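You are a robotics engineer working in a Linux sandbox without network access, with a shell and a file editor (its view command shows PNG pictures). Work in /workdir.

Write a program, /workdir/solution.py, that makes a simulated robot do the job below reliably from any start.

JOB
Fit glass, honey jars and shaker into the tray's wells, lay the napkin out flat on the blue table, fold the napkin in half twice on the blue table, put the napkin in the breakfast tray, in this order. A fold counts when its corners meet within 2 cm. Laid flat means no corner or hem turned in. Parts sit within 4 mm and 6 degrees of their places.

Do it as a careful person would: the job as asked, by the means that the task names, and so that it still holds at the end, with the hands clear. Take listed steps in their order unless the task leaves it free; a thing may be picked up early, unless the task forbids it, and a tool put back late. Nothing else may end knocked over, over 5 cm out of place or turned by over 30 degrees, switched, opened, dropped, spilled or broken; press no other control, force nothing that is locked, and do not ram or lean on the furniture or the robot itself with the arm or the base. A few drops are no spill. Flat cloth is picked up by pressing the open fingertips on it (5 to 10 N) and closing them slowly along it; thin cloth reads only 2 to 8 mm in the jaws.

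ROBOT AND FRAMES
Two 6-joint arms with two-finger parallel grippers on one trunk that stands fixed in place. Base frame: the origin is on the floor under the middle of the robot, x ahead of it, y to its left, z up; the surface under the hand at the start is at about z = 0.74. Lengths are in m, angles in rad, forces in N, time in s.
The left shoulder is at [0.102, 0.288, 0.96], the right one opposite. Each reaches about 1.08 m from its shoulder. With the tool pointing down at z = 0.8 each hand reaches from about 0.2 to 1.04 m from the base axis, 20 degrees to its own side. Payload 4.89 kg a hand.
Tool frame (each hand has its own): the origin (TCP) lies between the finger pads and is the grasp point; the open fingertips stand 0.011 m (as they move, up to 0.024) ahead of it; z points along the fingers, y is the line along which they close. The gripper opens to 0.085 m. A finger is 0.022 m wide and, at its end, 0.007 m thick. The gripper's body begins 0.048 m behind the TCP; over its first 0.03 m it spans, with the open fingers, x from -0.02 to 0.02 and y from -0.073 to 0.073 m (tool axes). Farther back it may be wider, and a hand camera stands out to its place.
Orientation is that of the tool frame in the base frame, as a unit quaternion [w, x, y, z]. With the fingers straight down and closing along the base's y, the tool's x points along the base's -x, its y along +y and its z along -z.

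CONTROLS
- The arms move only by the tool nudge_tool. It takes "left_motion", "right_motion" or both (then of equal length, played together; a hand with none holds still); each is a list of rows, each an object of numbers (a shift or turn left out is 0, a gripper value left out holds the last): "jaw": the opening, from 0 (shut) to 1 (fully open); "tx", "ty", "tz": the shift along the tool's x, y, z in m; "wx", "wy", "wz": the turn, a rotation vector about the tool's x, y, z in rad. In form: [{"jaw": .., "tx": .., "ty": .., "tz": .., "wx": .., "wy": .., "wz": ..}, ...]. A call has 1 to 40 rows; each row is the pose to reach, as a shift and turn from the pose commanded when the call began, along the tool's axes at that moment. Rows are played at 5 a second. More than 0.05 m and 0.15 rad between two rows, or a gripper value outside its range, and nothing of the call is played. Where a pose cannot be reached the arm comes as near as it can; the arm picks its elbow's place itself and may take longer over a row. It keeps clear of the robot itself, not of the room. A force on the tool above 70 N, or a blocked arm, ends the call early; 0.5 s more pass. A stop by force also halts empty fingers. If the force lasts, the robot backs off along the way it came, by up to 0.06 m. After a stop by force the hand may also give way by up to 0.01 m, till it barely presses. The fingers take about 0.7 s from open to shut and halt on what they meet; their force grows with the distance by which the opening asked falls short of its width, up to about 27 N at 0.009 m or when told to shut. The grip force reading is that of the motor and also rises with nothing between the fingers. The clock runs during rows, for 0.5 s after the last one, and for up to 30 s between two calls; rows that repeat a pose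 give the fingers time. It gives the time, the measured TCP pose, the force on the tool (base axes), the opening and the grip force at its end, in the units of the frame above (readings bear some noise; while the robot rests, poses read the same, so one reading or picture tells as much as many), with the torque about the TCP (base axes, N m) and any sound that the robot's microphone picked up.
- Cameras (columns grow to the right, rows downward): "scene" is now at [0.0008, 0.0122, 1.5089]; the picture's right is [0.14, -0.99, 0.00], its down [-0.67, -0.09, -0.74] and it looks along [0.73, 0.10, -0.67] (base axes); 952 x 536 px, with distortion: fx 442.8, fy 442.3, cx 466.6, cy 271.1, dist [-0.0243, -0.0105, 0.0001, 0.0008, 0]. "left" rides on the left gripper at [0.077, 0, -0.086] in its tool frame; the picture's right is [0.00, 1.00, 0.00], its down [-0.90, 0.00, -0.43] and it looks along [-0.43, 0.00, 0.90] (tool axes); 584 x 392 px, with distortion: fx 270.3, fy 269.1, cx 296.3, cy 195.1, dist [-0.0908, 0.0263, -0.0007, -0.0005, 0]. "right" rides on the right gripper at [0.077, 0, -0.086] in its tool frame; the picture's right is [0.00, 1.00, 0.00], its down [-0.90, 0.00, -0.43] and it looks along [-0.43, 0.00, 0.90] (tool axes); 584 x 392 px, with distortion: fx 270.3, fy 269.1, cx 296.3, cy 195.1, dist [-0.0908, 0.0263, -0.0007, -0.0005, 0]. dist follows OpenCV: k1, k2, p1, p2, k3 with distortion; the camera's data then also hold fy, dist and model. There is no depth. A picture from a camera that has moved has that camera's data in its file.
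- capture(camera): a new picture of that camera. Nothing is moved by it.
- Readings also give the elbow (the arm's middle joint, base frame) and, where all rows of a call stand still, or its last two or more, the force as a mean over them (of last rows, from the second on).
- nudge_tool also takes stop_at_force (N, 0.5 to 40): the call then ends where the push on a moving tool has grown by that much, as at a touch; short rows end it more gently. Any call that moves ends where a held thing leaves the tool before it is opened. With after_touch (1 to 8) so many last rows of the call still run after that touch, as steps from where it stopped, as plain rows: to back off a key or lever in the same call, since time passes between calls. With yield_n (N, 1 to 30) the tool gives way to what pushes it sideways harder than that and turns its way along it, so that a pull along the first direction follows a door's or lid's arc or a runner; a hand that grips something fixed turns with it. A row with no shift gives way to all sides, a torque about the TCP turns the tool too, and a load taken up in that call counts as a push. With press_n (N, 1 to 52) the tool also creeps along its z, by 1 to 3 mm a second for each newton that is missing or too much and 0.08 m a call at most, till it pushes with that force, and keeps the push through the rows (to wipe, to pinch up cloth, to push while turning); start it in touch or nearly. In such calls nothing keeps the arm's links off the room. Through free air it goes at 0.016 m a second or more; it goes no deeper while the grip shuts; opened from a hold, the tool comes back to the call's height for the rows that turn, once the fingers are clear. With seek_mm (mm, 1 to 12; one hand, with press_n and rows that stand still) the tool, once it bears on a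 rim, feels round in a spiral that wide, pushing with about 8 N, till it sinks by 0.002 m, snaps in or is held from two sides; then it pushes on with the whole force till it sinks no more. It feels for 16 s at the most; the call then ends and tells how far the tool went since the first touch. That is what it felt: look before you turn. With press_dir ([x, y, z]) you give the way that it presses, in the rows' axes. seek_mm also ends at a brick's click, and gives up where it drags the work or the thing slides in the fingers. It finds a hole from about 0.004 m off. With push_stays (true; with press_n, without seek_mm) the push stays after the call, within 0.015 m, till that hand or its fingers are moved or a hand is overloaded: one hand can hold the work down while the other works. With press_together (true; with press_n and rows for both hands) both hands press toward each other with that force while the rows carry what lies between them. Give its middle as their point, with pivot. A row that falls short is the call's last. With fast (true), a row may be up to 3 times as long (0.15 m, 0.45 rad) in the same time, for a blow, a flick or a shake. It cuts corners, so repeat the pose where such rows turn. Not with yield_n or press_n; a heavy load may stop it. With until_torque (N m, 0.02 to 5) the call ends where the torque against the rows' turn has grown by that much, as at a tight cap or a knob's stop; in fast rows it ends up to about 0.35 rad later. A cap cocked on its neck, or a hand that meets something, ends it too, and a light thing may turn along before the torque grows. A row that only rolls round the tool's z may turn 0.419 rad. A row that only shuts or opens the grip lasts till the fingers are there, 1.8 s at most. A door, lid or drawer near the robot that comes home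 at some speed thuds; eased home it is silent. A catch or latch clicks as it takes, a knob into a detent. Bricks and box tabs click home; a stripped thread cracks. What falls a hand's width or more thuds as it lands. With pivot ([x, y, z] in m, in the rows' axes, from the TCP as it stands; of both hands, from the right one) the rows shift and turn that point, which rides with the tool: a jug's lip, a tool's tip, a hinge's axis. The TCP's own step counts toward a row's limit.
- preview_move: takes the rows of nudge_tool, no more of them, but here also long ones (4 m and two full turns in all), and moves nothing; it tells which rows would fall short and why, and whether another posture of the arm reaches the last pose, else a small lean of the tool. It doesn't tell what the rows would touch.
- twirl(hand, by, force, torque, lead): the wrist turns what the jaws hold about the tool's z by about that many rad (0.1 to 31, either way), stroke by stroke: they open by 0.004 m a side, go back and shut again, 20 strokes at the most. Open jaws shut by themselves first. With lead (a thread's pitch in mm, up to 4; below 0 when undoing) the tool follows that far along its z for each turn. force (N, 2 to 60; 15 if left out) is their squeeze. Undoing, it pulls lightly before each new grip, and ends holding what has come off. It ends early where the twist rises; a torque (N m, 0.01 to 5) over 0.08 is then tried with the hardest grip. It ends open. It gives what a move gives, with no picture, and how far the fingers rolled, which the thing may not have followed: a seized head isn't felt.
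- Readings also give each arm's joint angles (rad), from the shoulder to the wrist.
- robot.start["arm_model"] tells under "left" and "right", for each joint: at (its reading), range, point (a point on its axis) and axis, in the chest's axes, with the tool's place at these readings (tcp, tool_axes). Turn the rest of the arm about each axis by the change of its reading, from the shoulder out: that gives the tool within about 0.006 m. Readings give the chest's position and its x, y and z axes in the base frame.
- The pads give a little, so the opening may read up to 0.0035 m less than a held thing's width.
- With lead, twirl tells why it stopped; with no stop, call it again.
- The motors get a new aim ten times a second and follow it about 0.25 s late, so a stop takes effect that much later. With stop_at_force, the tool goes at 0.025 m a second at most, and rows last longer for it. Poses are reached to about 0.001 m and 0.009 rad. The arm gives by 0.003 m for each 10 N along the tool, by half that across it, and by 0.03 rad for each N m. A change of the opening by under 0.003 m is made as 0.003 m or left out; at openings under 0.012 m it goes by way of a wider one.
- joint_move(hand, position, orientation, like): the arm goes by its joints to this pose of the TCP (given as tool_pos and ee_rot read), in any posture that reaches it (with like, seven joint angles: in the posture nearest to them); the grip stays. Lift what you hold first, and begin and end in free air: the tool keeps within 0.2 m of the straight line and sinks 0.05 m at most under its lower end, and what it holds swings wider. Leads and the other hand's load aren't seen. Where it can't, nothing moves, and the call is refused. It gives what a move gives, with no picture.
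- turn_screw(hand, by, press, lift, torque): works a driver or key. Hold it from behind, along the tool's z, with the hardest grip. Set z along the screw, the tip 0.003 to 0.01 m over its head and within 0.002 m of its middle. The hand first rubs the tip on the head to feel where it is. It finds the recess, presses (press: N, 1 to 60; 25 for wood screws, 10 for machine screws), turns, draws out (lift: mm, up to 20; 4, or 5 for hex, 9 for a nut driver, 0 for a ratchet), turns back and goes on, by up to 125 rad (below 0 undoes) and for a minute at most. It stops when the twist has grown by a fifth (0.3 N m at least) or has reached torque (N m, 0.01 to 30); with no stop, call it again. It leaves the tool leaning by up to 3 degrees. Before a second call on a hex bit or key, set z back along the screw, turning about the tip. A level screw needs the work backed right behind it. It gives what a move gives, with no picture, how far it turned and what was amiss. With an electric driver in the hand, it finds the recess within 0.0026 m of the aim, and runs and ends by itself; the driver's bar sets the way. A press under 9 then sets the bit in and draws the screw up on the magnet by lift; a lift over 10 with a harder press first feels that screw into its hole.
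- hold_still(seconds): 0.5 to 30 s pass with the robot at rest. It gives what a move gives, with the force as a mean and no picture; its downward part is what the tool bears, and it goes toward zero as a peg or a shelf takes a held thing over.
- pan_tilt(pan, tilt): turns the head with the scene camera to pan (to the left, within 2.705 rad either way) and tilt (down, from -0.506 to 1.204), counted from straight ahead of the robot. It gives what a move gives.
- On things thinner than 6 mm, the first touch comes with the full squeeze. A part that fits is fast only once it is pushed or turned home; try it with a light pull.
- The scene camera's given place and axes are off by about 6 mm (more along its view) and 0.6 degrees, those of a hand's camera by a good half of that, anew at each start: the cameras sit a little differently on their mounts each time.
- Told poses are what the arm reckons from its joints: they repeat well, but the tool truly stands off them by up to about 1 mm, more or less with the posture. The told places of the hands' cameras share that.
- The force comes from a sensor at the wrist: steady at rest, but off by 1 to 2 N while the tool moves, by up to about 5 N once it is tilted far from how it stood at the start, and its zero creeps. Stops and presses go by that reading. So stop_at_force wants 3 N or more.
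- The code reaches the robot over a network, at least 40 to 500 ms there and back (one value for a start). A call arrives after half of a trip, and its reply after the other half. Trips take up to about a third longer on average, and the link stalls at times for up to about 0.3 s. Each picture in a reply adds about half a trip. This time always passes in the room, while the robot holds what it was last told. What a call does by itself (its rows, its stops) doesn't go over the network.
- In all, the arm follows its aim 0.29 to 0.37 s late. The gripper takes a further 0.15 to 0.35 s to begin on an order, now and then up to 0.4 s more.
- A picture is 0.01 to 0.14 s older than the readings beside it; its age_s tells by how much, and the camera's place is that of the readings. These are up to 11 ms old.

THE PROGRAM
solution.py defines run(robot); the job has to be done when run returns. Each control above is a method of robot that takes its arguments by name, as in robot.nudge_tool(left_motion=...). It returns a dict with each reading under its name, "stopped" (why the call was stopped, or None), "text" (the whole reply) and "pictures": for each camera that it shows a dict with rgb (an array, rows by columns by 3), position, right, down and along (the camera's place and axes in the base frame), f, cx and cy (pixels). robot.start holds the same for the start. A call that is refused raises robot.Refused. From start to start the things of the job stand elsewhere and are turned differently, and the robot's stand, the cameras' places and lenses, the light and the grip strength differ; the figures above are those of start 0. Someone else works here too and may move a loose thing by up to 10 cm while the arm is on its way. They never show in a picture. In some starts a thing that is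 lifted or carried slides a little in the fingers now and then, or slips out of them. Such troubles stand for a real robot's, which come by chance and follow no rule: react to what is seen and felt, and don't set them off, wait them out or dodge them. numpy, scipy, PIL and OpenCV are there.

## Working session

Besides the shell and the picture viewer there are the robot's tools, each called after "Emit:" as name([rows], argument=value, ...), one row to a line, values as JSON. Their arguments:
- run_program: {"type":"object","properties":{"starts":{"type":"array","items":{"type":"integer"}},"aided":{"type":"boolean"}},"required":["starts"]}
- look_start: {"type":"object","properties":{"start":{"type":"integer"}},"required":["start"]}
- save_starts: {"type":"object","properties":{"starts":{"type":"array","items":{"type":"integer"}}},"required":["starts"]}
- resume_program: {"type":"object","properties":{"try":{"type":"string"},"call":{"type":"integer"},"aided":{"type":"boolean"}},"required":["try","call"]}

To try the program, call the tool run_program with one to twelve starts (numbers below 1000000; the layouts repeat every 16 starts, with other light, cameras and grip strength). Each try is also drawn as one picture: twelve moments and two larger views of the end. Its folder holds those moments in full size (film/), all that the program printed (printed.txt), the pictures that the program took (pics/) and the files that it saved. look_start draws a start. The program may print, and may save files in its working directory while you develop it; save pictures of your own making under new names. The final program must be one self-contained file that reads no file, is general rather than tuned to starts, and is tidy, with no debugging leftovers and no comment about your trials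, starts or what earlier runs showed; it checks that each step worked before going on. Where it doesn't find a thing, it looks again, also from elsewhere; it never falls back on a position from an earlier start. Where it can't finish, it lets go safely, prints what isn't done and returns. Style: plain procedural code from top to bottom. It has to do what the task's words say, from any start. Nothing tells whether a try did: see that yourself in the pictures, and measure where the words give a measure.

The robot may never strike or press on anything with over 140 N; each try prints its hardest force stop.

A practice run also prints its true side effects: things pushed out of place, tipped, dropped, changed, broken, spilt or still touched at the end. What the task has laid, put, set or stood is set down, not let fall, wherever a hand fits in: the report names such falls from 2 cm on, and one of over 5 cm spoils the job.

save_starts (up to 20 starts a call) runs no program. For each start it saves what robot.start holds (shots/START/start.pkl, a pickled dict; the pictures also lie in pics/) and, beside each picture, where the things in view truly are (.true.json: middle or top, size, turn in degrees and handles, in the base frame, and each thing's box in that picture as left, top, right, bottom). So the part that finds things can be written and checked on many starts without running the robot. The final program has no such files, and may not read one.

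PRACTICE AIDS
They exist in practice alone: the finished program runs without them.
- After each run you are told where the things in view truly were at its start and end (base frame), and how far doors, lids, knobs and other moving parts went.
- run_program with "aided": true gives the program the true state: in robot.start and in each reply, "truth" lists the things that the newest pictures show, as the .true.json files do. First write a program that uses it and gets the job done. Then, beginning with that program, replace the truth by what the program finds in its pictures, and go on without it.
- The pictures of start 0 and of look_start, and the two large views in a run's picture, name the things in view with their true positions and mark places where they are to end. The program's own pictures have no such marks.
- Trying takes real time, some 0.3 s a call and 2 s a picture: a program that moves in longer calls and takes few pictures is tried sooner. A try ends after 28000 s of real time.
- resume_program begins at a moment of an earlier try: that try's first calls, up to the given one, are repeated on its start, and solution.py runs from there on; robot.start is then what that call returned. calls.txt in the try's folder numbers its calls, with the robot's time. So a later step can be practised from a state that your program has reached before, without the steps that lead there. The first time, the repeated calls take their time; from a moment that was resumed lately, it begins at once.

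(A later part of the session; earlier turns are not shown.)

```bash
cd /workdir; wc -l src/*.py dev/*.py dev/*.sh; cat src/10_core.py src/20_tray.py
```

```text
   325 src/10_core.py
   135 src/20_tray.py
   312 src/30_items.py
   129 src/40_outline.py
    86 src/50_handling.py
   285 src/60_napkin.py
    23 src/90_run.py
   119 dev/base.py
    29 dev/c1.py
    27 dev/c2.py
    27 dev/c3.py
     7 dev/c4.py
    18 dev/c5.py
     7 dev/c6.py
     3 dev/c7.py
     9 dev/cl.py
    16 dev/e1.py
    21 dev/e10.py
    16 dev/e2.py
    15 dev/e3.py
    13 dev/e4.py
    10 dev/e5.py
    14 dev/e6.py
    18 dev/e7.py
     9 dev/e8.py
    12 dev/e9.py
    14 dev/ev.py
    64 dev/geo.py
    17 dev/geo2.py
    16 dev/geo3.py
    15 dev/ik.py
    10 dev/logs.py
    11 dev/m_all.py
     4 dev/m_items.py
    10 dev/mont.py
    14 dev/mont2.py
    20 dev/off.py
    16 dev/rect.py
    12 dev/see.py
    17 dev/t1.py
    12 dev/t2.py
    13 dev/t3.py
    25 dev/t4.py
    17 dev/t5.py
    20 dev/t6.py
    19 dev/t7.py
    10 dev/t8.py
    19 dev/t9.py
    19 dev/vis.py
    44 dev/wrap.py
    61 dev/x1.py
     6 dev/last.sh
     2 dev/mk.sh
     2 dev/p.sh
     3 dev/q.sh
    14 dev/res.sh
     2 dev/v.sh
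  2213 total
"""Sets a breakfast tray: glass, jars and shaker into the wells, then the napkin is spread, folded twice and laid in."""
from types import SimpleNamespace

import cv2
import numpy as np
from scipy.ndimage import gaussian_filter1d, map_coordinates, maximum_filter1d
from scipy.optimize import least_squares
from scipy.spatial.transform import Rotation

SIDE = {'left': 1, 'right': -1}
FULL_OPEN = 0.085
UP = np.array([0.0, 0.0, 1.0])

W = SimpleNamespace()  # the robot, its newest readings and all that has been measured


class GiveUp(Exception):
    """A step that cannot be finished."""


# ---------------------------------------------------------------- geometry

def turn(x=0.0, y=0.0, z=0.0):
    return Rotation.from_rotvec([x, y, z]).as_matrix()


def wrap(angle):
    return (angle + np.pi) % (2 * np.pi) - np.pi


def unit(v):
    return np.asarray(v, float) / (np.linalg.norm(v, axis=-1, keepdims=True) + 1e-12)


def direction(angle):
    return np.stack([np.cos(angle), np.sin(angle)], -1)


def bearing(v):
    return np.arctan2(v[1], v[0])


def above(xy, height):
    """The point or points this high over the table."""
    xy = np.asarray(xy, float)[..., :2]
    return np.concatenate([xy, np.broadcast_to(W.table_z + np.asarray(height), xy.shape[:-1])[..., None]], -1)


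def attitude(heading, lean=0.0, bank=0.0):
    """Fingers down, the camera's side toward heading; lean swings the fingers that way, bank to its left."""
    return turn(z=heading) @ turn(bank, -lean) @ np.diag([1.0, -1.0, -1.0])


def attitude_angles(R):
    x, y, z, w = Rotation.from_matrix(R @ np.diag([1.0, -1.0, -1.0])).as_quat()
    heading = 2 * np.arctan2(z, w)
    swing = Rotation.from_matrix(turn(z=-heading) @ R @ np.diag([1.0, -1.0, -1.0])).as_rotvec()
    return np.array([heading, -swing[1], swing[0]])


def arm_posture(hand, p, R):
    """For a tool pose: bearing of the arm's plane, the forearm's far end, and the roll of the last joint."""
    wrist = p - 0.242 * R[:, 2] - W.shoulder[hand]
    across = max(np.hypot(*wrist[:2]), 0.14)
    plane = bearing(wrist) + SIDE[hand] * np.arcsin(0.134 / across)
    sideways = np.array([-np.sin(plane), np.cos(plane), 0.0])
    link = unit(np.cross(sideways, R[:, 2]))
    forearm_end = W.shoulder[hand] + wrist + 0.1 * link + SIDE[hand] * 0.134 * sideways
    return plane, forearm_end, np.arctan2(np.cross(link, R[:, 0]) @ R[:, 2], link @ R[:, 0])


def stretch(hand, p, R):
    """How near the arm is to its full length: 1 is the limit."""
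    return np.linalg.norm(arm_posture(hand, np.asarray(p, float), R)[1] - W.shoulder[hand]) / 0.805


def way_round(hand):
    """1 if the hand is rolled so that it can head to the left of its arm's plane, -1 if to the right."""
    return 1 if arm_posture(hand, *pose(hand))[2] > 0 else -1


def reachable(hand, p, R):
    """Whether the arm gets there with its forearm high, or else no more than a little beyond the table's side."""
    _, forearm_end, roll = arm_posture(hand, np.asarray(p, float), R)
    beside = max(forearm_end[1] - W.table[1, 1], W.table[0, 1] - 0.2 - forearm_end[1])
    return stretch(hand, p, R) < 1 and abs(roll) < 2.97 and (beside < 0.06 or forearm_end[2] > W.table_z + 0.33)


# ---------------------------------------------------------------- moving

def pose(hand):
    w, x, y, z = W.now[hand + '_ee_rot']
    return np.array(W.now[hand + '_tool_pos']), Rotation.from_quat([x, y, z, w]).as_matrix()


def width(hand):
    return W.now[hand + '_width']


def play(paths, **options):
    """Plays rows of (position, attitude, opening or None) for each hand; returns why it was stopped, if it was."""
    count, first = len(next(iter(paths.values()))), 0
    while first < count:
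        last, motions = min(count, first + 40), {}
        for hand, path in paths.items():
            p0, R0 = path[first - 1][:2] if first else pose(hand)
            motions[hand] = []
            for k in range(first, last):
                p, R, opening = path[k]
                swing = Rotation.from_matrix(R0.T @ R).as_rotvec()
                if np.linalg.norm(swing) > 2.9:
                    last = k
                    break
                row = dict(zip(('tx', 'ty', 'tz', 'wx', 'wy', 'wz'), map(float, (*(R0.T @ (p - p0)), *swing))))
                if opening is not None:
                    row['jaw'] = float(np.clip(opening / FULL_OPEN, 0, 1))
                motions[hand].append(row)
        W.now.update(W.robot.nudge_tool(**{h + '_motion': m[:last - first] for h, m in motions.items()}, **options))
        if W.now['stopped']:
            return W.now['stopped']
        first = last
        if 'press_n' not in options and any(np.linalg.norm(pose(h)[0] - path[first - 1][0]) > 0.012 for h, path in paths.items()):
            return 'fell short'
    return None


def unwound(hand, p, R):
    """Attitude angles with the heading taken inside the range that the last joint can roll through."""
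    angles = attitude_angles(R)
    plane, _, roll = arm_posture(hand, p, R)
    middle = plane + np.pi - roll
    angles[0] = middle + wrap(angles[0] - middle)
    return angles


def move(step=0.042, stop=None, **routes):
    """Takes each named hand through its list of (position, attitude[, opening]); both keep time with each other."""
    routes = {h: r if isinstance(r, list) else [r] for h, r in routes.items()}
    paths, here = {h: [] for h in routes}, {h: pose(h) for h in routes}
    for leg in zip(*routes.values()):
        ends, rows = {}, 1
        for hand, goal in zip(routes, leg):
            goal = (np.asarray(goal[0], float), goal[1], goal[2] if len(goal) > 2 else None)
            ends[hand] = here[hand][0], unwound(hand, *here[hand][:2]), goal[0], unwound(hand, *goal[:2]), goal[2]
            p0, a0, p1, a1, _ = ends[hand]
            rows = max(rows, np.linalg.norm(p1 - p0) / step, np.linalg.norm(a1 - a0) / 0.14)
            here[hand] = goal
        rows = int(np.ceil(rows))
        for hand, (p0, a0, p1, a1, opening) in ends.items():
            paths[hand] += [(p0 + (p1 - p0) * t, attitude(*(a0 + (a1 - a0) * t)), opening)
                            for t in np.arange(1, rows + 1) / rows]
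    return play(paths, **({'stop_at_force': stop} if stop else {}))


def roll_over(hand, side):
    """Rolls the hand round, close to the body, if it is to head to the other side of its arm."""
    if way_round(hand) != side:
        p = above([0.55, 0.3 * SIDE[hand]], 0.28)
        plane = arm_posture(hand, p, attitude(0.0))[0]
        move(**{hand: [(p, attitude(plane - 0.8 * side)), (p, attitude(plane + 0.8 * side))]})


def set_jaws(**openings):
    return play({hand: [(*pose(hand), opening)] for hand, opening in openings.items()})


def rise(hands, by):
    return move(**{hand: (pose(hand)[0] + by * UP, pose(hand)[1]) for hand in hands})


# ---------------------------------------------------------------- cameras

def take_picture(camera):
    return prepare(W.robot.capture(camera=camera)['pictures'][camera], camera)


def prepare(picture, camera):
    """Adds the feature images, and for a hand camera the part of the picture that the gripper leaves free."""
    rgb = cv2.GaussianBlur(picture['rgb'].astype(np.float32), (0, 0), 0.8) * W.gain[camera] + 6
    view = SimpleNamespace(
        camera=camera, rgb=rgb, colour=np.log(rgb), light=np.log(rgb.sum(2)), pallor=np.log(rgb.min(2)),
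        warmth=(rgb[..., 0] - rgb[..., 2]) / (rgb[..., 0] + rgb[..., 2]),
        told_at=np.array(picture['position']), told_axes=np.array([picture[k] for k in ('right', 'down', 'along')]).T,
        focal=np.array([picture['f'], picture.get('fy', picture['f'])]), centre=np.array([picture['cx'], picture['cy']]),
        dist=np.array(picture.get('dist', np.zeros(5))), free=np.ones(rgb.shape[:2], np.uint8))
    remount(view, W.mount[camera])
    if camera in SIDE:
        view.tool = pose(camera)
        for box in gripper_boxes(width(camera)):
            corners = np.array(np.meshgrid(*box)).reshape(3, -1).T @ view.tool[1].T + view.tool[0]
            cv2.fillConvexPoly(view.free, cv2.convexHull(project(view, corners).astype(np.int32)), 0)
        view.free = cv2.erode(view.free, np.ones((7, 7), np.uint8))
    return view


def balance_colours(camera):
    """Sets the camera's colour gains so that the blue table always looks the same."""
    W.gain[camera] = np.ones(3, np.float32)
    view = take_picture(camera)
    bluest = view.rgb[view.warmth < min(-0.08, 0.7 * np.percentile(view.warmth, 3))] - 6
    if len(bluest) > 5000:
        gain = np.array([0.48, 0.74, 1.0]) / np.median(bluest, 0)
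        W.gain[camera] = np.clip(gain / gain.mean(), 0.75, 1.33).astype(np.float32)


def fingertip(opening):
    """How far the fingertips stand ahead of the TCP."""
    return np.interp(opening, [0, 0.02, 0.04, 0.06, FULL_OPEN], [0.0245, 0.0245, 0.023, 0.0195, 0.011])


def gripper_boxes(opening):
    """The gripper as boxes of (x, y, z) ranges in the tool frame."""
    tip, half = fingertip(opening), opening / 2
    boxes = [((-0.02, 0.02), (-0.025, 0.025), (-0.07, -0.058))]
    for s in (1, -1):
        boxes += [((-0.011, 0.011), (s * half, s * (half + 0.007)), (tip - 0.039, tip)),
                  ((-0.009, 0.009), (s * half, s * (half + 0.014)), (tip - 0.039, tip - 0.011)),
                  ((-0.014, 0.014), (s * half, s * (half + 0.032)), (tip - 0.056, tip - 0.04)),
                  ((-0.02, 0.02), (s * min(half, 0.032), s * (half + 0.02)), (-0.07, tip - 0.044)),
                  ((-0.014, 0.014), (s * half, s * 0.075), (-0.07, tip - 0.056))]
    return boxes


def remount(view, mount):
    """Applies a correction of the camera's place: a shift and a turn in its own axes."""
    view.at = view.told_at + view.told_axes @ mount[:3]
    view.axes = view.told_axes @ turn(*mount[3:6])
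    return view


def project(view, points):
    local = (np.asarray(points, float) - view.at) @ view.axes
    x, y = np.moveaxis(local[..., :2] / np.maximum(local[..., 2:], 1e-3), -1, 0)
    k1, k2, p1, p2, k3 = view.dist
    r2 = np.minimum(x * x + y * y, 2.5)
    radial = 1 + r2 * (k1 + r2 * (k2 + r2 * k3))
    bent = [x * radial + 2 * p1 * x * y + p2 * (r2 + 2 * x * x), y * radial + p1 * (r2 + 2 * y * y) + 2 * p2 * x * y]
    return np.clip(view.centre + view.focal * np.stack(bent, -1), -5000, 5000)


def sample(image, pixels, outside=0.0):
    return map_coordinates(image, [pixels[..., 1], pixels[..., 0]], order=1, cval=outside)


def grid(low, high, cell):
    return np.stack(np.meshgrid(np.arange(low[0], high[0], cell), np.arange(low[1], high[1], cell), indexing='ij'), -1)


def edge_strength(view, image, pixels, normal):
    """How much the feature grows across each pixel; for a colour image, how much the colour changes."""
    steps = [sample(layer, pixels + 0.7 * normal, np.nan) - sample(layer, pixels - 0.7 * normal, np.nan)
             for layer in np.moveaxis(np.atleast_3d(image), 2, 0)]
    strength = steps[0] if len(steps) == 1 else np.sqrt(np.mean(np.square(steps), 0))
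    return np.nan_to_num(strength) * (sample(view.free, pixels) > 0.99)


def fit_edges(model, guess, spread, reaches, contrast=0.035):
    """Fits a model to the edges in its pictures.

    model(x) lists curves as (view, feature image, points, the same points shifted to where the feature is higher).
    Returns the parameters and, for each curve, how many of its points lie on an edge and how many are in sight.
    """
    guess, spread = np.array(guess, float), np.array(spread, float)
    x = guess.copy()
    for reach in reaches:
        found = []
        for view, image, points, shifted in model(x):
            pixels = project(view, points)
            along = unit(np.gradient(pixels, axis=0))
            normal = np.stack([along[:, 1], -along[:, 0]], -1)
            normal *= np.sign(((project(view, shifted) - pixels) * normal).sum(1))[:, None]
            offsets = np.arange(-reach, reach + 0.01, 0.5)
            line = pixels[:, None] + offsets[:, None] * normal[:, None]
            slope = edge_strength(view, image, line, normal[:, None])
            best = np.clip(slope.argmax(1), 1, len(offsets) - 2)
            before, peak, after = (slope[np.arange(len(best)), best + k] for k in (-1, 0, 1))
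            offset = offsets[best] + 0.25 * np.clip((after - before) / np.maximum(2 * peak - before - after, 1e-6), -2, 2)
            in_sight = sample(view.free, pixels) > 0.99
            found.append((pixels + offset[:, None] * normal, normal, in_sight & (peak > contrast), in_sight))

        def misses(x):
            return [((project(view, points) - edge) * normal).sum(1)[good]
                    for (view, _, points, _), (edge, normal, good, _) in zip(model(x), found)]

        x = least_squares(lambda x: np.concatenate([0.3 * (x - guess) / spread, *misses(x)]), x, x_scale=spread,
                          loss='cauchy', f_scale=max(0.6, reach / 5), max_nfev=8).x
    return x, np.array([(abs(m) < 1.2).sum() for m in misses(x)]), np.array([f[3].sum() for f in found])


def edge_line(view, image, start, end, higher, count=24):
    points = np.linspace(start, end, count)
    return view, image, points, points + 1e-3 * np.asarray(higher)


def edge_ring(view, image, centre, radius, outward, axes=np.eye(3), arc=(0, 2 * np.pi), count=40):
    spokes = direction(np.linspace(*arc, count, endpoint=False)) @ axes[:, :2].T
    return view, image, centre + radius * spokes, centre + (radius + 1e-3 * outward) * spokes


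def calibrate_on_fingers(hand):
    """Finds where the hand's camera really sits from the pale sides of the open finger pads."""
    view = take_picture(hand)
    view.free[:] = 1
    p, R = view.tool
    inner = width(hand) / 2 + 0.0019

    def model(mount):
        remount(view, np.r_[mount, 0, 0, 0])
        curves = []
        for s in (1, -1):
            a, b = s * inner, s * (inner + 0.0051)
            for start, end, higher, count in (((a, 0.004), (a, -0.026), (s, 0), 24), ((b, -0.005), (b, -0.026), (-s, 0), 16),
                                              ((a + s * 0.001, -0.028), (b - s * 0.001, -0.028), (0, 1), 8)):
                curves.append(edge_line(view, view.light, p + R @ [0.011, *start], p + R @ [0.011, *end], R @ [0, *higher], count))
        return curves

    def contrast(mount):
        return sum((sample(view.light, project(view, 2 * shifted - points)) - sample(view.light, project(view, 3 * points - 2 * shifted))).mean()
                   for _, _, points, shifted in model(mount))

    shifts = np.arange(-0.009, 0.0091, 0.0015)
    guess = max(([x, y, z] for x in shifts for y in shifts for z in shifts), key=contrast)
    mount, on_edge, total = fit_edges(model, guess, [0.004] * 3, (4, 2))
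    if on_edge.sum() > 0.6 * total.sum():
        W.mount[hand] = np.r_[mount, 0, 0, 0]


# ---------------------------------------------------------------- table and tray

TRAY_SIZE, TRAY_RIM, TRAY_FLOOR = np.array([0.332, 0.26]), 0.03, 0.006
WELL_ROW, WELL_TOP = 0.12, 0.0235
WELLS = (('glass', -0.0862, 0.029), ('honey jar', -0.0191, 0.022), ('honey jar', 0.042, 0.022), ('shaker', 0.097, 0.016))


def is_blue(view):
    return (view.warmth < -0.12) & (view.rgb[..., 2] > 1.08 * view.rgb[..., 1])


def is_yellow(view):
    return (view.rgb[..., 1] > 1.75 * view.rgb[..., 2]) & (view.rgb[..., 0] > 0.92 * view.rgb[..., 1]) & (view.rgb[..., 1] > 0.66 * view.rgb[..., 0])


def seen_from_above(view, image, cells, height=0.0):
    """The image as a map over the given table cells, 0 where the camera does not see."""
    return sample(image.astype(np.float32) * view.free, project(view, above(cells, height)))


def find_table(view):
    """Near and far corner of the blue table top."""
    cells = grid((0.35, -0.9), (1.5, 1.0), 0.005)
    blue = cv2.morphologyEx((seen_from_above(view, is_blue(view), cells) > 0.5).astype(np.uint8), cv2.MORPH_OPEN, np.ones((3, 3)))
    count, labels, stats, _ = cv2.connectedComponentsWithStats(blue)
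    if count < 2 or stats[1:, 4].max() < 4000:
        return None
    top = labels == 1 + stats[1:, 4].argmax()
    xs, ys = cells[top.sum(1) > 50, 0, 0], cells[0, top.sum(0) > 16, 1]
    return np.array([[xs[0], ys[0]], [xs[-1], ys[-1]]])


def on_table(xy, margin=0.0):
    return ((xy[..., :2] > W.table[0] + margin) & (xy[..., :2] < W.table[1] - margin)).all(-1)


def spot_tray(view):
    """Rough (x, y, turn) of the tray: the rectangle that holds most wood and has most blue round it."""
    cells = grid(W.table[0] - 0.05, W.table[1] + 0.05, 0.005)
    wood = seen_from_above(view, (view.warmth > 0.05) & ~is_yellow(view), cells, 0.025) * on_table(cells, -0.02)
    evidence = (wood - seen_from_above(view, is_blue(view), cells, 0.025)).astype(np.float32)
    offsets, best = grid((-0.25, -0.25), (0.251, 0.251), 0.005), (0.0, None)
    for yaw in np.radians(np.arange(-45, 46, 2.5)):
        beyond = (abs(offsets @ turn(z=yaw)[:2, :2]) - TRAY_SIZE / 2).max(-1)
        score = cv2.filter2D(evidence, -1, (beyond < 0) - 1.0 * ((beyond > 0) & (beyond < 0.02)), borderType=cv2.BORDER_CONSTANT)
        if score.max() > best[0]:
            best = score.max(), np.r_[cells.reshape(-1, 2)[score.argmax()], yaw]
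    return best[1] if best[0] * 0.005 ** 2 > 0.4 * TRAY_SIZE.prod() else None


def tray_point(tray, along, across):
    return tray[:2] + turn(z=tray[2])[:2, :2] @ [along, across]


def in_tray_axes(xy):
    return (xy[..., :2] - W.tray[:2]) @ turn(z=W.tray[2])[:2, :2]


def tray_curves(view, tray, wells):
    """The tray's outline and the rims of the given wells."""
    curves, axes = [], turn(z=tray[2])
    for k, s in ((0, 1), (0, -1), (1, 1), (1, -1)):
        outward, half = s * axes[:, k], 0.45 * TRAY_SIZE[1 - k] * axes[:, 1 - k]
        middle = above(tray[:2], 0.0) + outward * TRAY_SIZE[k] / 2
        middle[2] += TRAY_RIM * ((view.told_at - middle) @ outward < 0)
        curves.append(edge_line(view, view.warmth, middle - half, middle + half, -outward, 32))
    for k in wells:
        curves.append(edge_ring(view, view.light, above(tray_point(tray, WELL_ROW, WELLS[k][1]), WELL_TOP), WELLS[k][2], 1))
    return curves


def fit_tray(view, guess, reaches=(8, 4, 2)):
    """The tray's (x, y, turn) to a fraction of a millimetre, or None if it is not near the guess."""
    empty = [k for k in range(len(WELLS)) if k not in W.filled]
    tray, on_edge, in_sight = fit_edges(lambda x: tray_curves(view, x, empty), guess, [0.02, 0.02, 0.1], reaches)
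    fits = on_edge[:2].sum() >= 12 and on_edge[2:].sum() >= 25 and on_edge.sum() > 0.5 * in_sight.sum()
    return tray if fits else None


def viewpoint(hand, xy, height, lean=0.6, heading=None):
    """The tool pose that has the hand's camera this high over xy, or as near as the arm reaches."""
    if heading is None:
        plane = arm_posture(hand, above(xy, height), attitude(bearing(xy - W.shoulder[hand][:2]), lean))[0]
        heading = plane + 0.3 * way_round(hand)
    R = attitude(heading, lean)
    p = above(xy, height) - R @ [0.077, 0, -0.086]
    while stretch(hand, p, R) > 0.99:
        p[:2] -= 0.01 * unit(p[:2] - W.shoulder[hand][:2])
    return p, R, FULL_OPEN


def view_from(hand, *place, **how):
    move(**{hand: viewpoint(hand, *place, **how)})
    return take_picture(hand)


def find_tray():
    """Looks for the tray with the head, then measures it with the left hand's camera."""
    for attempt in range(3):
        rough = spot_tray(take_picture('scene'))
        centre = rough[:2] if rough is not None else W.table.mean(0) + [0, 0.3 - 0.2 * attempt]
        view = view_from('left', centre + [-0.03 - 0.03 * attempt, 0.0], 0.34 + 0.02 * attempt)
        rough = spot_tray(view)
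        tray = None if rough is None else fit_tray(view, rough)
        if tray is not None:
            W.tray = tray
            return view
    raise GiveUp('the tray was not found')


def calibrate_on_tray():
    """Finds the left camera's tilt on its mount, and the table's height, from views of the tray from different sides."""
    pads = np.array([0.0, 0.028, 0.095])

    def mount(tilt):
        return np.r_[W.mount['left'][:3] + pads - turn(*tilt) @ pads, tilt]

    def model(x):
        W.table_z = x[6]
        return [curve for view in views for curve in tray_curves(remount(view, mount(x[:3])), x[3:6], range(len(WELLS)))]

    for _ in range(3):
        rough = spot_tray(take_picture('scene'))
        centre = rough[:2] if rough is not None else W.table.mean(0)
        views = [view_from('left', centre + [-0.15, 0.0], 0.33, lean=0.0, heading=np.pi + 0.3), find_tray()]
        views.append(view_from('left', tray_point(W.tray, 0.07, 0.0), 0.2))
        guess = np.r_[0, 0, 0, W.tray, W.table_z]
        x, on_edge, in_sight = fit_edges(model, guess, [0.004] * 3 + [0.02, 0.02, 0.1, 0.005], (8, 4, 2, 2))
        if (on_edge.reshape(len(views), -1).sum(1) > 0.5 * in_sight.reshape(len(views), -1).sum(1)).all():
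            W.mount['left'], W.tray, W.table_z = mount(x[:3]), x[3:6], x[6]
            return
        W.table_z = guess[6]
    raise GiveUp('the tray could not be measured')
```

```bash
cd /workdir; cat src/30_items.py
```

```text
# ---------------------------------------------------------------- glass, jars and shaker

# radius, height, and the height at which the thing is held
SHAPE = {'glass': (0.029, 0.085, 0.064), 'honey jar': (0.021, 0.06, 0.05), 'shaker': (0.015, 0.067, 0.052)}
# the round edge of the top: radius, upper and lower height
TOP_EDGE = {'glass': (0.0295, 0.085, 0.085), 'honey jar': (0.0198, 0.06, 0.056), 'shaker': (0.015, 0.059, 0.054)}
LEAST_RESPONSE = {'glass': 0.045, 'honey jar': 0.09, 'shaker': 0.16}


def well_place(k):
    return tray_point(W.tray, WELL_ROW, WELLS[k][1])


def waiting_place(k):
    """A place on the tray's open floor, in front of the well."""
    return tray_point(W.tray, WELL_ROW - 0.078, np.clip(WELLS[k][1], -0.07, 0.07))


def likeness(view, kind, cells):
    """For each table cell, how much the picture looks like this kind of thing standing there."""
    radius, height, _ = SHAPE[kind]
    spokes = direction(np.arange(12) * np.pi / 6)
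    facing = unit(view.at[:2] - cells) @ spokes.T

    def ring(image, r, heights):
        pixels = project(view, above(cells[:, None] + r * spokes, heights))
        return np.where(sample(view.free, pixels) > 0.99, sample(image, pixels), np.nan)

    def share(values, part, unseen):
        return np.quantile(np.nan_to_num(values, nan=unseen), part, axis=1)

    if kind == 'honey jar':
        lid = np.c_[ring(view.light, 0.006, height), ring(view.light, 0.015, height)]
        round_it = ring(view.light, radius + 0.005, height - 0.016 * (facing > 0))
        return share(round_it, 0.35, 0) - share(lid, 0.8, 9) - 3 * abs(share(ring(view.warmth, 0.01, height), 0.5, 9))
    inside = np.concatenate([ring(view.pallor, 0.7 * radius, part * height) for part in (0.3, 0.6, 0.9)], 1)
    round_it = ring(view.pallor, radius + 0.005, height * np.clip(0.5 - 2 * facing, 0, 1))
    tint = np.maximum(abs(share(ring(view.warmth, 0.5 * radius, 0.7 * height), 0.5, 9)) - (0.3 if kind == 'glass' else 0.12), 0)
    return share(inside, 0.25, 0) - share(round_it, 0.65, 9) - 4 * tint


def top_response(view, kind, feet, axes):
    """How clearly the picture shows the round edge of the top, and the shaker's holes, for each of these feet."""
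    radius, upper, lower = TOP_EDGE[kind]
    spokes = direction(np.arange(36) * np.pi / 18) @ axes[:, :2].T
    shows_side = spokes @ (view.at - feet.mean(0)) > radius
    points = feet[:, None] + radius * spokes + np.where(shows_side, lower, upper)[:, None] * axes[:, 2]
    pixels = project(view, points)
    inward = unit(project(view, points - 0.001 * spokes) - pixels)
    strength = edge_strength(view, view.pallor if kind == 'glass' else view.colour, pixels, inward)
    response = np.sqrt(np.maximum(strength, 0)).mean(1) ** 2
    if kind != 'shaker':
        return response
    cap = [sample(view.light, project(view, feet[:, None] + r * spokes + SHAPE[kind][1] * axes[:, 2])) for r in (0.0052, 0.003, 0.0074)]
    depth = np.minimum(np.minimum(cap[1], cap[2]), np.roll(cap[0], 3, 1)) - cap[0]
    return 0.3 * response + np.median(depth.reshape(-1, 6, 6), 1).max(1)


def fit_thing(view, kind, foot, sideways, heights=(0.0,), axes=np.eye(3), clarity=1.0):
    """The foot of a thing, searched round a guess; None if its top is not seen there."""
    cell = 0.0008
    for _ in range(3):
        shifts = np.arange(-sideways, sideways + 1e-6, cell)
        feet = foot + np.stack(np.meshgrid(shifts, shifts, heights), -1).reshape(-1, 3) @ axes.T
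        response = top_response(view, kind, feet, axes)
        foot, sideways, cell = feet[response.argmax()], 1.2 * cell, 0.4 * cell
        heights = np.arange(-3, 4) * 2 * cell if len(heights) > 1 else heights
    W.response = response.max()
    return foot if response.max() > clarity * LEAST_RESPONSE[kind] else None


def blank_out(view, kind, foot):
    """Marks the part of the picture that a known thing covers as unseen."""
    rim = foot[:2] + SHAPE[kind][0] * direction(np.arange(16) * np.pi / 8)
    outline = project(view, np.r_[above(rim, 0.0), above(rim, SHAPE[kind][1] + 0.004)])
    cv2.fillConvexPoly(view.free, cv2.convexHull(outline.astype(np.int32)), 0)


def spot_things(view, kinds):
    """Up to one standing thing for each of the kinds, as (kind, foot); those in the wells are left out."""
    cells = grid(*W.table, 0.004).reshape(-1, 2)
    cells = cells[sample(view.free, project(view, above(cells, 0.06))) > 0]
    for k in W.filled:
        blank_out(view, WELLS[k][0], well_place(k))
    found = []
    for kind in ('honey jar', 'glass', 'shaker'):
        score, wanted = likeness(view, kind, cells), len(found) + kinds.count(kind)
        while len(found) < wanted and score.max() > 0.15:
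            xy = cells[score.argmax()]
            score[np.linalg.norm(cells - xy, axis=1) < 0.03] = -1
            foot = above(xy, TRAY_FLOOR * (abs(in_tray_axes(xy)) < TRAY_SIZE / 2).all())
            foot = foot if kind == 'shaker' else fit_thing(view, kind, foot, 0.008)
            if foot is not None:
                found.append((kind, foot))
                blank_out(view, kind, foot)
    return found


def survey(kind, attempt):
    """Looks for the things that are still out of their wells, from further places as long as some are missing."""
    kinds = [WELLS[k][0] for k in range(len(WELLS)) if k not in W.filled]
    spots = [W.table[0, 0], tray_point(W.tray, 0.0, -0.26)[1]] + np.array([[0.14, 0], [0.24, -0.08], [0.05, 0.02], [0.17, 0.2]])
    W.loose = []
    for spot in np.roll(spots, -attempt, 0):
        view = view_from('left', spot, 0.33)
        for new, foot in spot_things(view, kinds):
            if all(np.linalg.norm(foot[:2] - known[:2]) > 0.025 for _, known in W.loose):
                W.loose.append((new, foot))
        if all([found for found, _ in W.loose].count(k) >= kinds.count(k) for k in kinds):
            break
    feet = [foot for found, foot in W.loose if found == kind]
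    return min(feet, default=None, key=lambda foot: np.linalg.norm(foot[:2] - W.tray[:2]))


def standing_things(but):
    """What stands on the table or in a well, apart from the thing at that place, as (xy, radius, top)."""
    things = [(foot[:2], *SHAPE[kind][:2]) for kind, foot in W.loose if np.linalg.norm(foot[:2] - but[:2]) > 0.025]
    return things + [(well_place(k), SHAPE[WELLS[k][0]][0], SHAPE[WELLS[k][0]][1] + TRAY_FLOOR) for k in W.filled]


def gripper_points(opening):
    return np.concatenate([np.array(np.meshgrid(*[np.linspace(*span, 4) for span in box])).reshape(3, -1).T for box in gripper_boxes(opening)])


def room_for(points, things):
    """The least distance between the points and the standing things."""
    return min([np.maximum(np.linalg.norm(points[..., :2] - xy, axis=-1) - radius, points[..., 2] - W.table_z - top).min()
                for xy, radius, top in things], default=1.0)


def best_heading(p, lean, opening, things, side):
    """The heading of the left hand at p, on one side of its arm, that leaves the fingers most room, and that room."""
    body, options = gripper_points(opening), []
    for heading in np.arange(-2.0, 2.0, 0.1):
        R = attitude(heading, lean)
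        aside = side * (heading - arm_posture('left', p, R)[0])
        if aside > 0.2 and reachable('left', p, R) and reachable('left', p + 0.05 * UP, R):
            options.append((min(room_for(body @ R.T + p, things), 0.011) - 0.002 * aside, heading))
    return max(options, default=(-1.0, 0.0))


def plan_grip(kind, foot, well):
    """The side that the hand heads to, one lean for both ends of the way, and the headings at the thing and at the well."""
    radius, _, held_at = SHAPE[kind]
    plans = []
    for side in (-1, 1):
        for lean in (0.4, 0.47, 0.55, 0.65, 0.75, 0.9, 1.05, 1.2):
            room_here, here = best_heading(foot + held_at * UP, lean, 2 * radius + 0.018, standing_things(foot), side)
            room_there, there = best_heading(above(well_place(well), held_at + TRAY_FLOOR), lean, 2 * radius + 0.005,
                                             standing_things(foot), side)
            plans.append((min(room_here, room_there) - 0.006 * lean + 0.001 * side * way_round('left'), side, lean, here, there))
    if max(plans)[0] < -0.5:
        raise GiveUp(f'the {kind} or its well is out of reach')
    return max(plans)[1:]


def arm_sweep(start, end):
    """The turn of the left arm about its shoulder that takes its hand from one place to the other."""
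    return turn(z=bearing(end[:2] - W.shoulder['left'][:2]) - bearing(start[:2] - W.shoulder['left'][:2]))


def carrying_way(kind, start, end, R):
    """The foot's way as two lists of points: low over the table to the tray's side, and from there over its rim."""
    radius, _, held_at = SHAPE[kind]
    things, rim = standing_things(start), TRAY_RIM + 0.016
    if (abs(in_tray_axes(start)) < TRAY_SIZE / 2).all():
        height = rim if in_tray_axes(start)[0] > WELL_ROW - 0.03 else TRAY_FLOOR + 0.01
        return [], [above(start, height), above(end, height)]
    body = np.r_[gripper_points(2 * radius) @ R.T + held_at * UP, np.c_[radius * direction(np.arange(16) * np.pi / 8), np.zeros(16)]]
    wanted = min(0.012, room_for(body + above(start, 0.009), things) - 0.001)

    def clear(way):
        return all(room_for(point + body @ arm_sweep(start, point).T, things) > wanted
                   for a, b in zip(way, way[1:]) for point in np.linspace(a, b, 14))

    def length(way):
        return np.linalg.norm(way[0] - start[:2]) + np.linalg.norm(way[1] - way[0]) + 2 * np.linalg.norm(end - way[1])

    gates = [tray_point(W.tray, along, -TRAY_SIZE[1] / 2 - radius - 0.015) for along in np.arange(-0.1, 0.05, 0.024)]
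    gates = [gate for gate in gates if clear([above(gate, 0.009), above(gate, rim), above(end, rim)])]
    vias = start[:2] + grid((-0.15, -0.09), (0.1, 0.13), 0.03).reshape(-1, 2)
    ways = [(via, gate) for via in vias for gate in gates
            if on_table(via, 0.04) and via[0] < max(start[0], gate[0]) + 0.001 and in_tray_axes(via)[1] < in_tray_axes(gate)[1]]
    for via, gate in sorted(ways, key=length):
        low = [above(xy, 0.009) for xy in (start, via, gate)]
        if clear(low):
            return low, [above(gate, rim), above(end, rim)]
    height = next(h for h in np.arange(rim, 0.2, 0.008) if h > 0.11 or clear([above(start, h), above(end, h)]))
    return [], [above(start, height), above(end, height)]


def holds(kind):
    return abs(width('left') - 2 * SHAPE[kind][0] + 0.001) < 0.005


def grasp_thing(kind, foot, R):
    """Takes hold of a standing thing; returns its foot, axes and look in the tool frame, or None if it is no longer there."""
    radius, _, held_at = SHAPE[kind]
    move(left=(above(foot, 0.135), R, 2 * radius + 0.018))
    foot = fit_thing(take_picture('left'), kind, foot, 0.012)
    if foot is None or move(left=(foot + (held_at + 0.04) * UP, R)) or move(left=(foot + held_at * UP, R), stop=6):
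        return None
    foot = fit_thing(take_picture('left'), kind, foot, 0.006)
    if foot is None:
        return None
    if np.linalg.norm(foot[:2] - pose('left')[0][:2]) > 0.0015:
        move(left=(foot + held_at * UP, R))
    set_jaws(left=0.0)
    foot = fit_thing(take_picture('left'), kind, foot, 0.004, clarity=0.6)
    if foot is None or not holds(kind):
        return None
    p, R = pose('left')
    return SimpleNamespace(foot=R.T @ (foot - p) * [1, 0, 1], axes=R.T, seen=R.T @ (foot - p))


def foot_in_hand(grip):
    return pose('left')[0] + pose('left')[1] @ grip.foot


def grip_kept(kind, grip, view):
    """Whether the thing is still where it was taken: it has neither slid in the fingers nor left them."""
    p, R = pose('left')
    foot = fit_thing(view, kind, p + R @ grip.seen, 0.005, axes=R @ grip.axes, clarity=0.6)
    dbg('edge kept', kind, None if foot is None else foot - p - R @ grip.seen, W.response)
    return holds(kind) and foot is not None and np.linalg.norm(foot - p - R @ grip.seen) < 0.0028


def bring_foot(grip, place, R):
    """Moves the held thing's foot to a place, and takes out what the first move leaves over."""
    for _ in range(2):
        if np.linalg.norm(foot_in_hand(grip) - place) > 0.0005 and move(left=(place - R @ grip.foot, R)):
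            return False
    return True


def lower_foot(grip, height):
    """Lowers the held thing until it touches; returns the height of its foot."""
    p, R = pose('left')
    move(left=(p + (W.table_z + height - 0.006 - foot_in_hand(grip)[2]) * UP, R), step=0.003, stop=5)
    return foot_in_hand(grip)[2] - W.table_z


def let_go(kind):
    set_jaws(left=max(2 * SHAPE[kind][0], width('left')) + 0.005)
    move(left=(above(pose('left')[0], 0.14), pose('left')[1]))


def carry_to_tray(kind, well, grip, R):
    """Carries the thing to the open floor before its well, where its attitude is R; returns whether the grip held."""
    foot, start = foot_in_hand(grip), pose('left')[1]
    low, high = carrying_way(kind, foot, waiting_place(well), start)
    legs = [[(point, arm_sweep(foot, point) @ start) for point in low], [(high[0], arm_sweep(foot, high[0]) @ start), (high[1], R)]]
    for leg in filter(None, legs):
        stopped = move(step=0.026, left=[(point - held @ grip.foot, held) for point, held in leg])
        view = take_picture('left')
        if stopped or not grip_kept(kind, grip, view):
            return False
    tray = fit_tray(view, W.tray)
    if tray is not None:
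        W.tray = tray
    return tray is not None


def insert_thing(kind, well, grip, R):
    """Puts the held thing into its well; returns whether it went in. If not, it is brought back over the open floor."""
    clear_of_wells = WELL_TOP + 0.012
    move(step=0.026, left=[(above(xy, clear_of_wells) - R @ grip.foot, R) for xy in (foot_in_hand(grip), well_place(well))])
    if bring_foot(grip, above(well_place(well), WELL_TOP + 0.006), R) and grip_kept(kind, grip, take_picture('left')):
        if lower_foot(grip, TRAY_FLOOR) > TRAY_FLOOR + 0.007 and holds(kind):
            play({'left': [(*pose('left'), None)] * 2}, press_n=8, seek_mm=6, press_dir=list(map(float, -pose('left')[1][2])))
            lower_foot(grip, TRAY_FLOOR)
        if foot_in_hand(grip)[2] - W.table_z < TRAY_FLOOR + 0.007:
            return True
    if holds(kind):
        move(step=0.026, left=[(above(xy, clear_of_wells + 0.02) - R @ grip.foot, R) for xy in (foot_in_hand(grip), waiting_place(well))])
    return False


def sits_in_well(view, well):
    kind, place = WELLS[well][0], above(well_place(well), TRAY_FLOOR)
    foot = fit_thing(view, kind, place, 0.006, np.arange(-0.004, 0.021, 0.004))
    return (foot is not None and np.linalg.norm(foot[:2] - place[:2]) < 0.004 and abs(foot[2] - place[2]) < 0.009
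            and likeness(view, kind, foot[None, :2])[0] > 0)


def fit_into_well(well):
    kind = WELLS[well][0]
    for attempt in range(8):
        foot = survey(kind, attempt)
        if foot is None:
            continue
        side, lean, here, there = plan_grip(kind, foot, well)
        roll_over('left', side)
        move(left=(above(foot, 0.19), attitude(here, lean)))
        grip, inserted = grasp_thing(kind, foot, attitude(here, lean)), False
        if grip is not None:
            on_flat = in_tray_axes(foot)[0] < WELL_ROW - 0.03 or in_tray_axes(foot)[1] < -TRAY_SIZE[1] / 2
            R = attitude(there, lean)
            inserted = carry_to_tray(kind, well, grip, R) and on_flat and insert_thing(kind, well, grip, R)
            if not inserted and holds(kind):
                lower_foot(grip, 0.0)
        let_go(kind)
        if inserted and sits_in_well(take_picture('left'), well):
            W.filled.append(well)
            return
        find_tray()
        if inserted and sits_in_well(view_from('left', well_place(well) - [0.03, 0.0], 0.22), well):
            W.filled.append(well)
            return
    raise GiveUp(f'the {kind} is not in its well')
```

```bash
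cd /workdir; cat src/40_outline.py
```

```text
# ---------------------------------------------------------------- seeing the napkin

NAPKIN_SIDE = 0.372


def cross(a, b):
    return a[..., 0] * b[..., 1] - a[..., 1] * b[..., 0]


def left_of(v):
    return np.stack([-v[..., 1], v[..., 0]], -1)


def napkin_outline(view, height=0.002):
    """The napkin's outline on the table, anticlockwise and a point each millimetre; None if it is not seen."""
    cells = grid(W.table[0] + 0.002, W.table[1], 0.004)
    yellow = cv2.morphologyEx((seen_from_above(view, is_yellow(view), cells, height) > 0.5).astype(np.uint8), cv2.MORPH_OPEN, np.ones((3, 3)))
    count, labels, stats, _ = cv2.connectedComponentsWithStats(yellow)
    if count < 2 or stats[1:, 4].max() < 400:
        return None
    patch = cells[labels == 1 + stats[1:, 4].argmax()]
    W.napkin = patch.mean(0)
    cells = grid(np.maximum(patch.min(0) - 0.02, W.table[0] + 0.002), patch.max(0) + 0.02, 0.001)
    near_yellow = cv2.dilate(is_yellow(view).astype(np.uint8), np.ones((5, 5)))
    cloth = seen_from_above(view, near_yellow * np.minimum(view.colour[..., 1] - view.colour[..., 2], 0.8), cells, height) > 0.4
    contours = cv2.findContours(cloth.astype(np.uint8), cv2.RETR_EXTERNAL, cv2.CHAIN_APPROX_NONE)[0]
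    rim = max(contours, key=cv2.contourArea)[:, 0]
    rim = gaussian_filter1d(cells[rim[:, 1], rim[:, 0]], 1.5, axis=0, mode='wrap')
    rim = rim if area(rim) > 0 else rim[::-1]
    run = np.r_[0, np.cumsum(np.linalg.norm(np.diff(rim, axis=0), axis=1))]
    return np.stack([np.interp(np.arange(0, run[-1], 0.001), run, axis) for axis in rim.T], -1)


def widened(outline, by):
    return outline - by * left_of(unit(np.gradient(outline, axis=0)))


def in_sight(view, points):
    return sample(view.free, project(view, above(points, 0.002))) > 0.99


def still_there(view, outline):
    """Whether the picture agrees with an outline that was seen before."""
    inside, outside = widened(outline, -0.008), widened(outline, 0.008)
    agrees = seen_from_above(view, is_yellow(view), inside) > seen_from_above(view, is_yellow(view), outside)
    seen = in_sight(view, inside) & in_sight(view, outside)
    return agrees[seen].sum() >= 0.75 * seen.sum()


def measure_front_edge():
    """Measures the table's near edge from over the table, where its front face is hidden."""
    for x in (0.15, 0.12, 0.18):
        move(left=(above(W.table[0] * [1, 0] + [x, 0.05], 0.25), attitude(np.pi, 0.2), FULL_OPEN))
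        view = take_picture('left')
        cells = grid(W.table[0] + [-0.04, 0.05], [W.table[0, 0] + 0.07, W.table[1, 1] - 0.05], 0.001)
        blue = seen_from_above(view, view.warmth < 0, cells) > 0.5
        columns = in_sight(view, cells).all(0) & blue[-20:].all(0) & ~blue[0]
        if columns.sum() > 100:
            W.table[0, 0] = np.median(cells[blue.argmax(0), 0, 0][columns])
            dbg('edge table', W.table[0, 0], columns.sum())
            return
    raise GiveUp("the table's near edge was not found")


def area(outline):
    return cross(outline, np.roll(outline, -1, 0)).sum() / 2


def straight_line(points):
    """A point of the line through the points, its direction from first to last, and how far they stray from it."""
    middle = points.mean(0)
    along = np.linalg.svd(points - middle, full_matrices=False)[2][0]
    along *= np.sign(along @ (points[-1] - points[0]))
    return middle, along, abs(cross(along, points - middle)).max()


def meeting_point(first, second):
    return first[0] + first[1] * cross(second[0] - first[0], second[1]) / cross(first[1], second[1])


def hem_corners(view, outline):
    """The outline's sharp, square and smooth corners, best first.

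    Each has its tip, its place on the outline, the two edges (the way the outline leaves it, and the way back), how far
    the outline follows each of them, and its flaw, which is low for a true corner.
    """
    step = unit(np.roll(outline, -10, 0) - outline)
    bend = np.arctan2(cross(np.roll(step, 10, 0), step), (np.roll(step, 10, 0) * step).sum(1))
    corners = []
    for k in np.flatnonzero((bend > 0.7) & (bend == maximum_filter1d(bend, 21, mode='wrap'))):
        runs = [outline.take(k + s * np.arange(5, 70), 0, mode='wrap') for s in (1, -1)]
        ahead, back = lines = [straight_line(run[:18]) for run in runs]
        if cross(ahead[1], back[1]) < 0.7:
            continue
        tip = meeting_point(ahead, back)
        inside = tip + grid((0.005, 0.005), (0.022, 0.022), 0.002) @ np.array([ahead[1], back[1]])
        shading = sample(view.colour[..., 0], project(view, above(inside, 0.002))).std()
        flaw = abs(ahead[1] @ back[1]) / 0.25 + np.linalg.norm(outline - tip, axis=1).min() / 0.003 + max(ahead[2], back[2]) / 0.001 + shading / 0.06
        free = [0.005 + 0.001 * np.r_[abs(cross(line[1], run - line[0])) > 0.004, True].argmax() for run, line in zip(runs, lines)]
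        edges = direction(bearing(ahead[1] + back[1]) + np.array([-np.pi / 4, np.pi / 4]))
        corners.append(SimpleNamespace(tip=tip, place=k, edges=edges, free=np.array(free), flaw=flaw))
    return sorted(corners, key=lambda corner: corner.flaw)


def quadrangle(outline):
    """The corners of the four straight sides that fit the outline: near right, far right, far left, near left."""
    box = cv2.boxPoints(cv2.minAreaRect(outline.astype(np.float32) * 1000)).astype(float) / 1000
    box = box[np.argsort([bearing(corner - box.mean(0)) for corner in box])]
    for _ in range(2):
        nearest = [np.linalg.norm(outline - corner, axis=1).argmin() for corner in box]
        sides = []
        for first, last in zip(nearest, np.roll(nearest, -1)):
            length = (last - first) % len(outline)
            sides.append(straight_line(outline.take(first + np.arange(length // 10, 9 * length // 10 + 2), 0, mode='wrap')))
        box = np.array([meeting_point(sides[k - 1], sides[k]) for k in range(4)])
    return box


def misshape(outline, box):
    """How far the outline strays from the four sides, or their corners from it."""
    sides = unit(np.roll(box, -1, 0) - box)
    inside = cross(sides, outline[:, None] - box).min(1)
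    return max(abs(inside).max(), np.linalg.norm(outline[:, None] - box, axis=2).min(0).max() - 0.002)


def side_lengths(box):
    return np.linalg.norm(np.roll(box, -1, 0) - box, axis=1)
```

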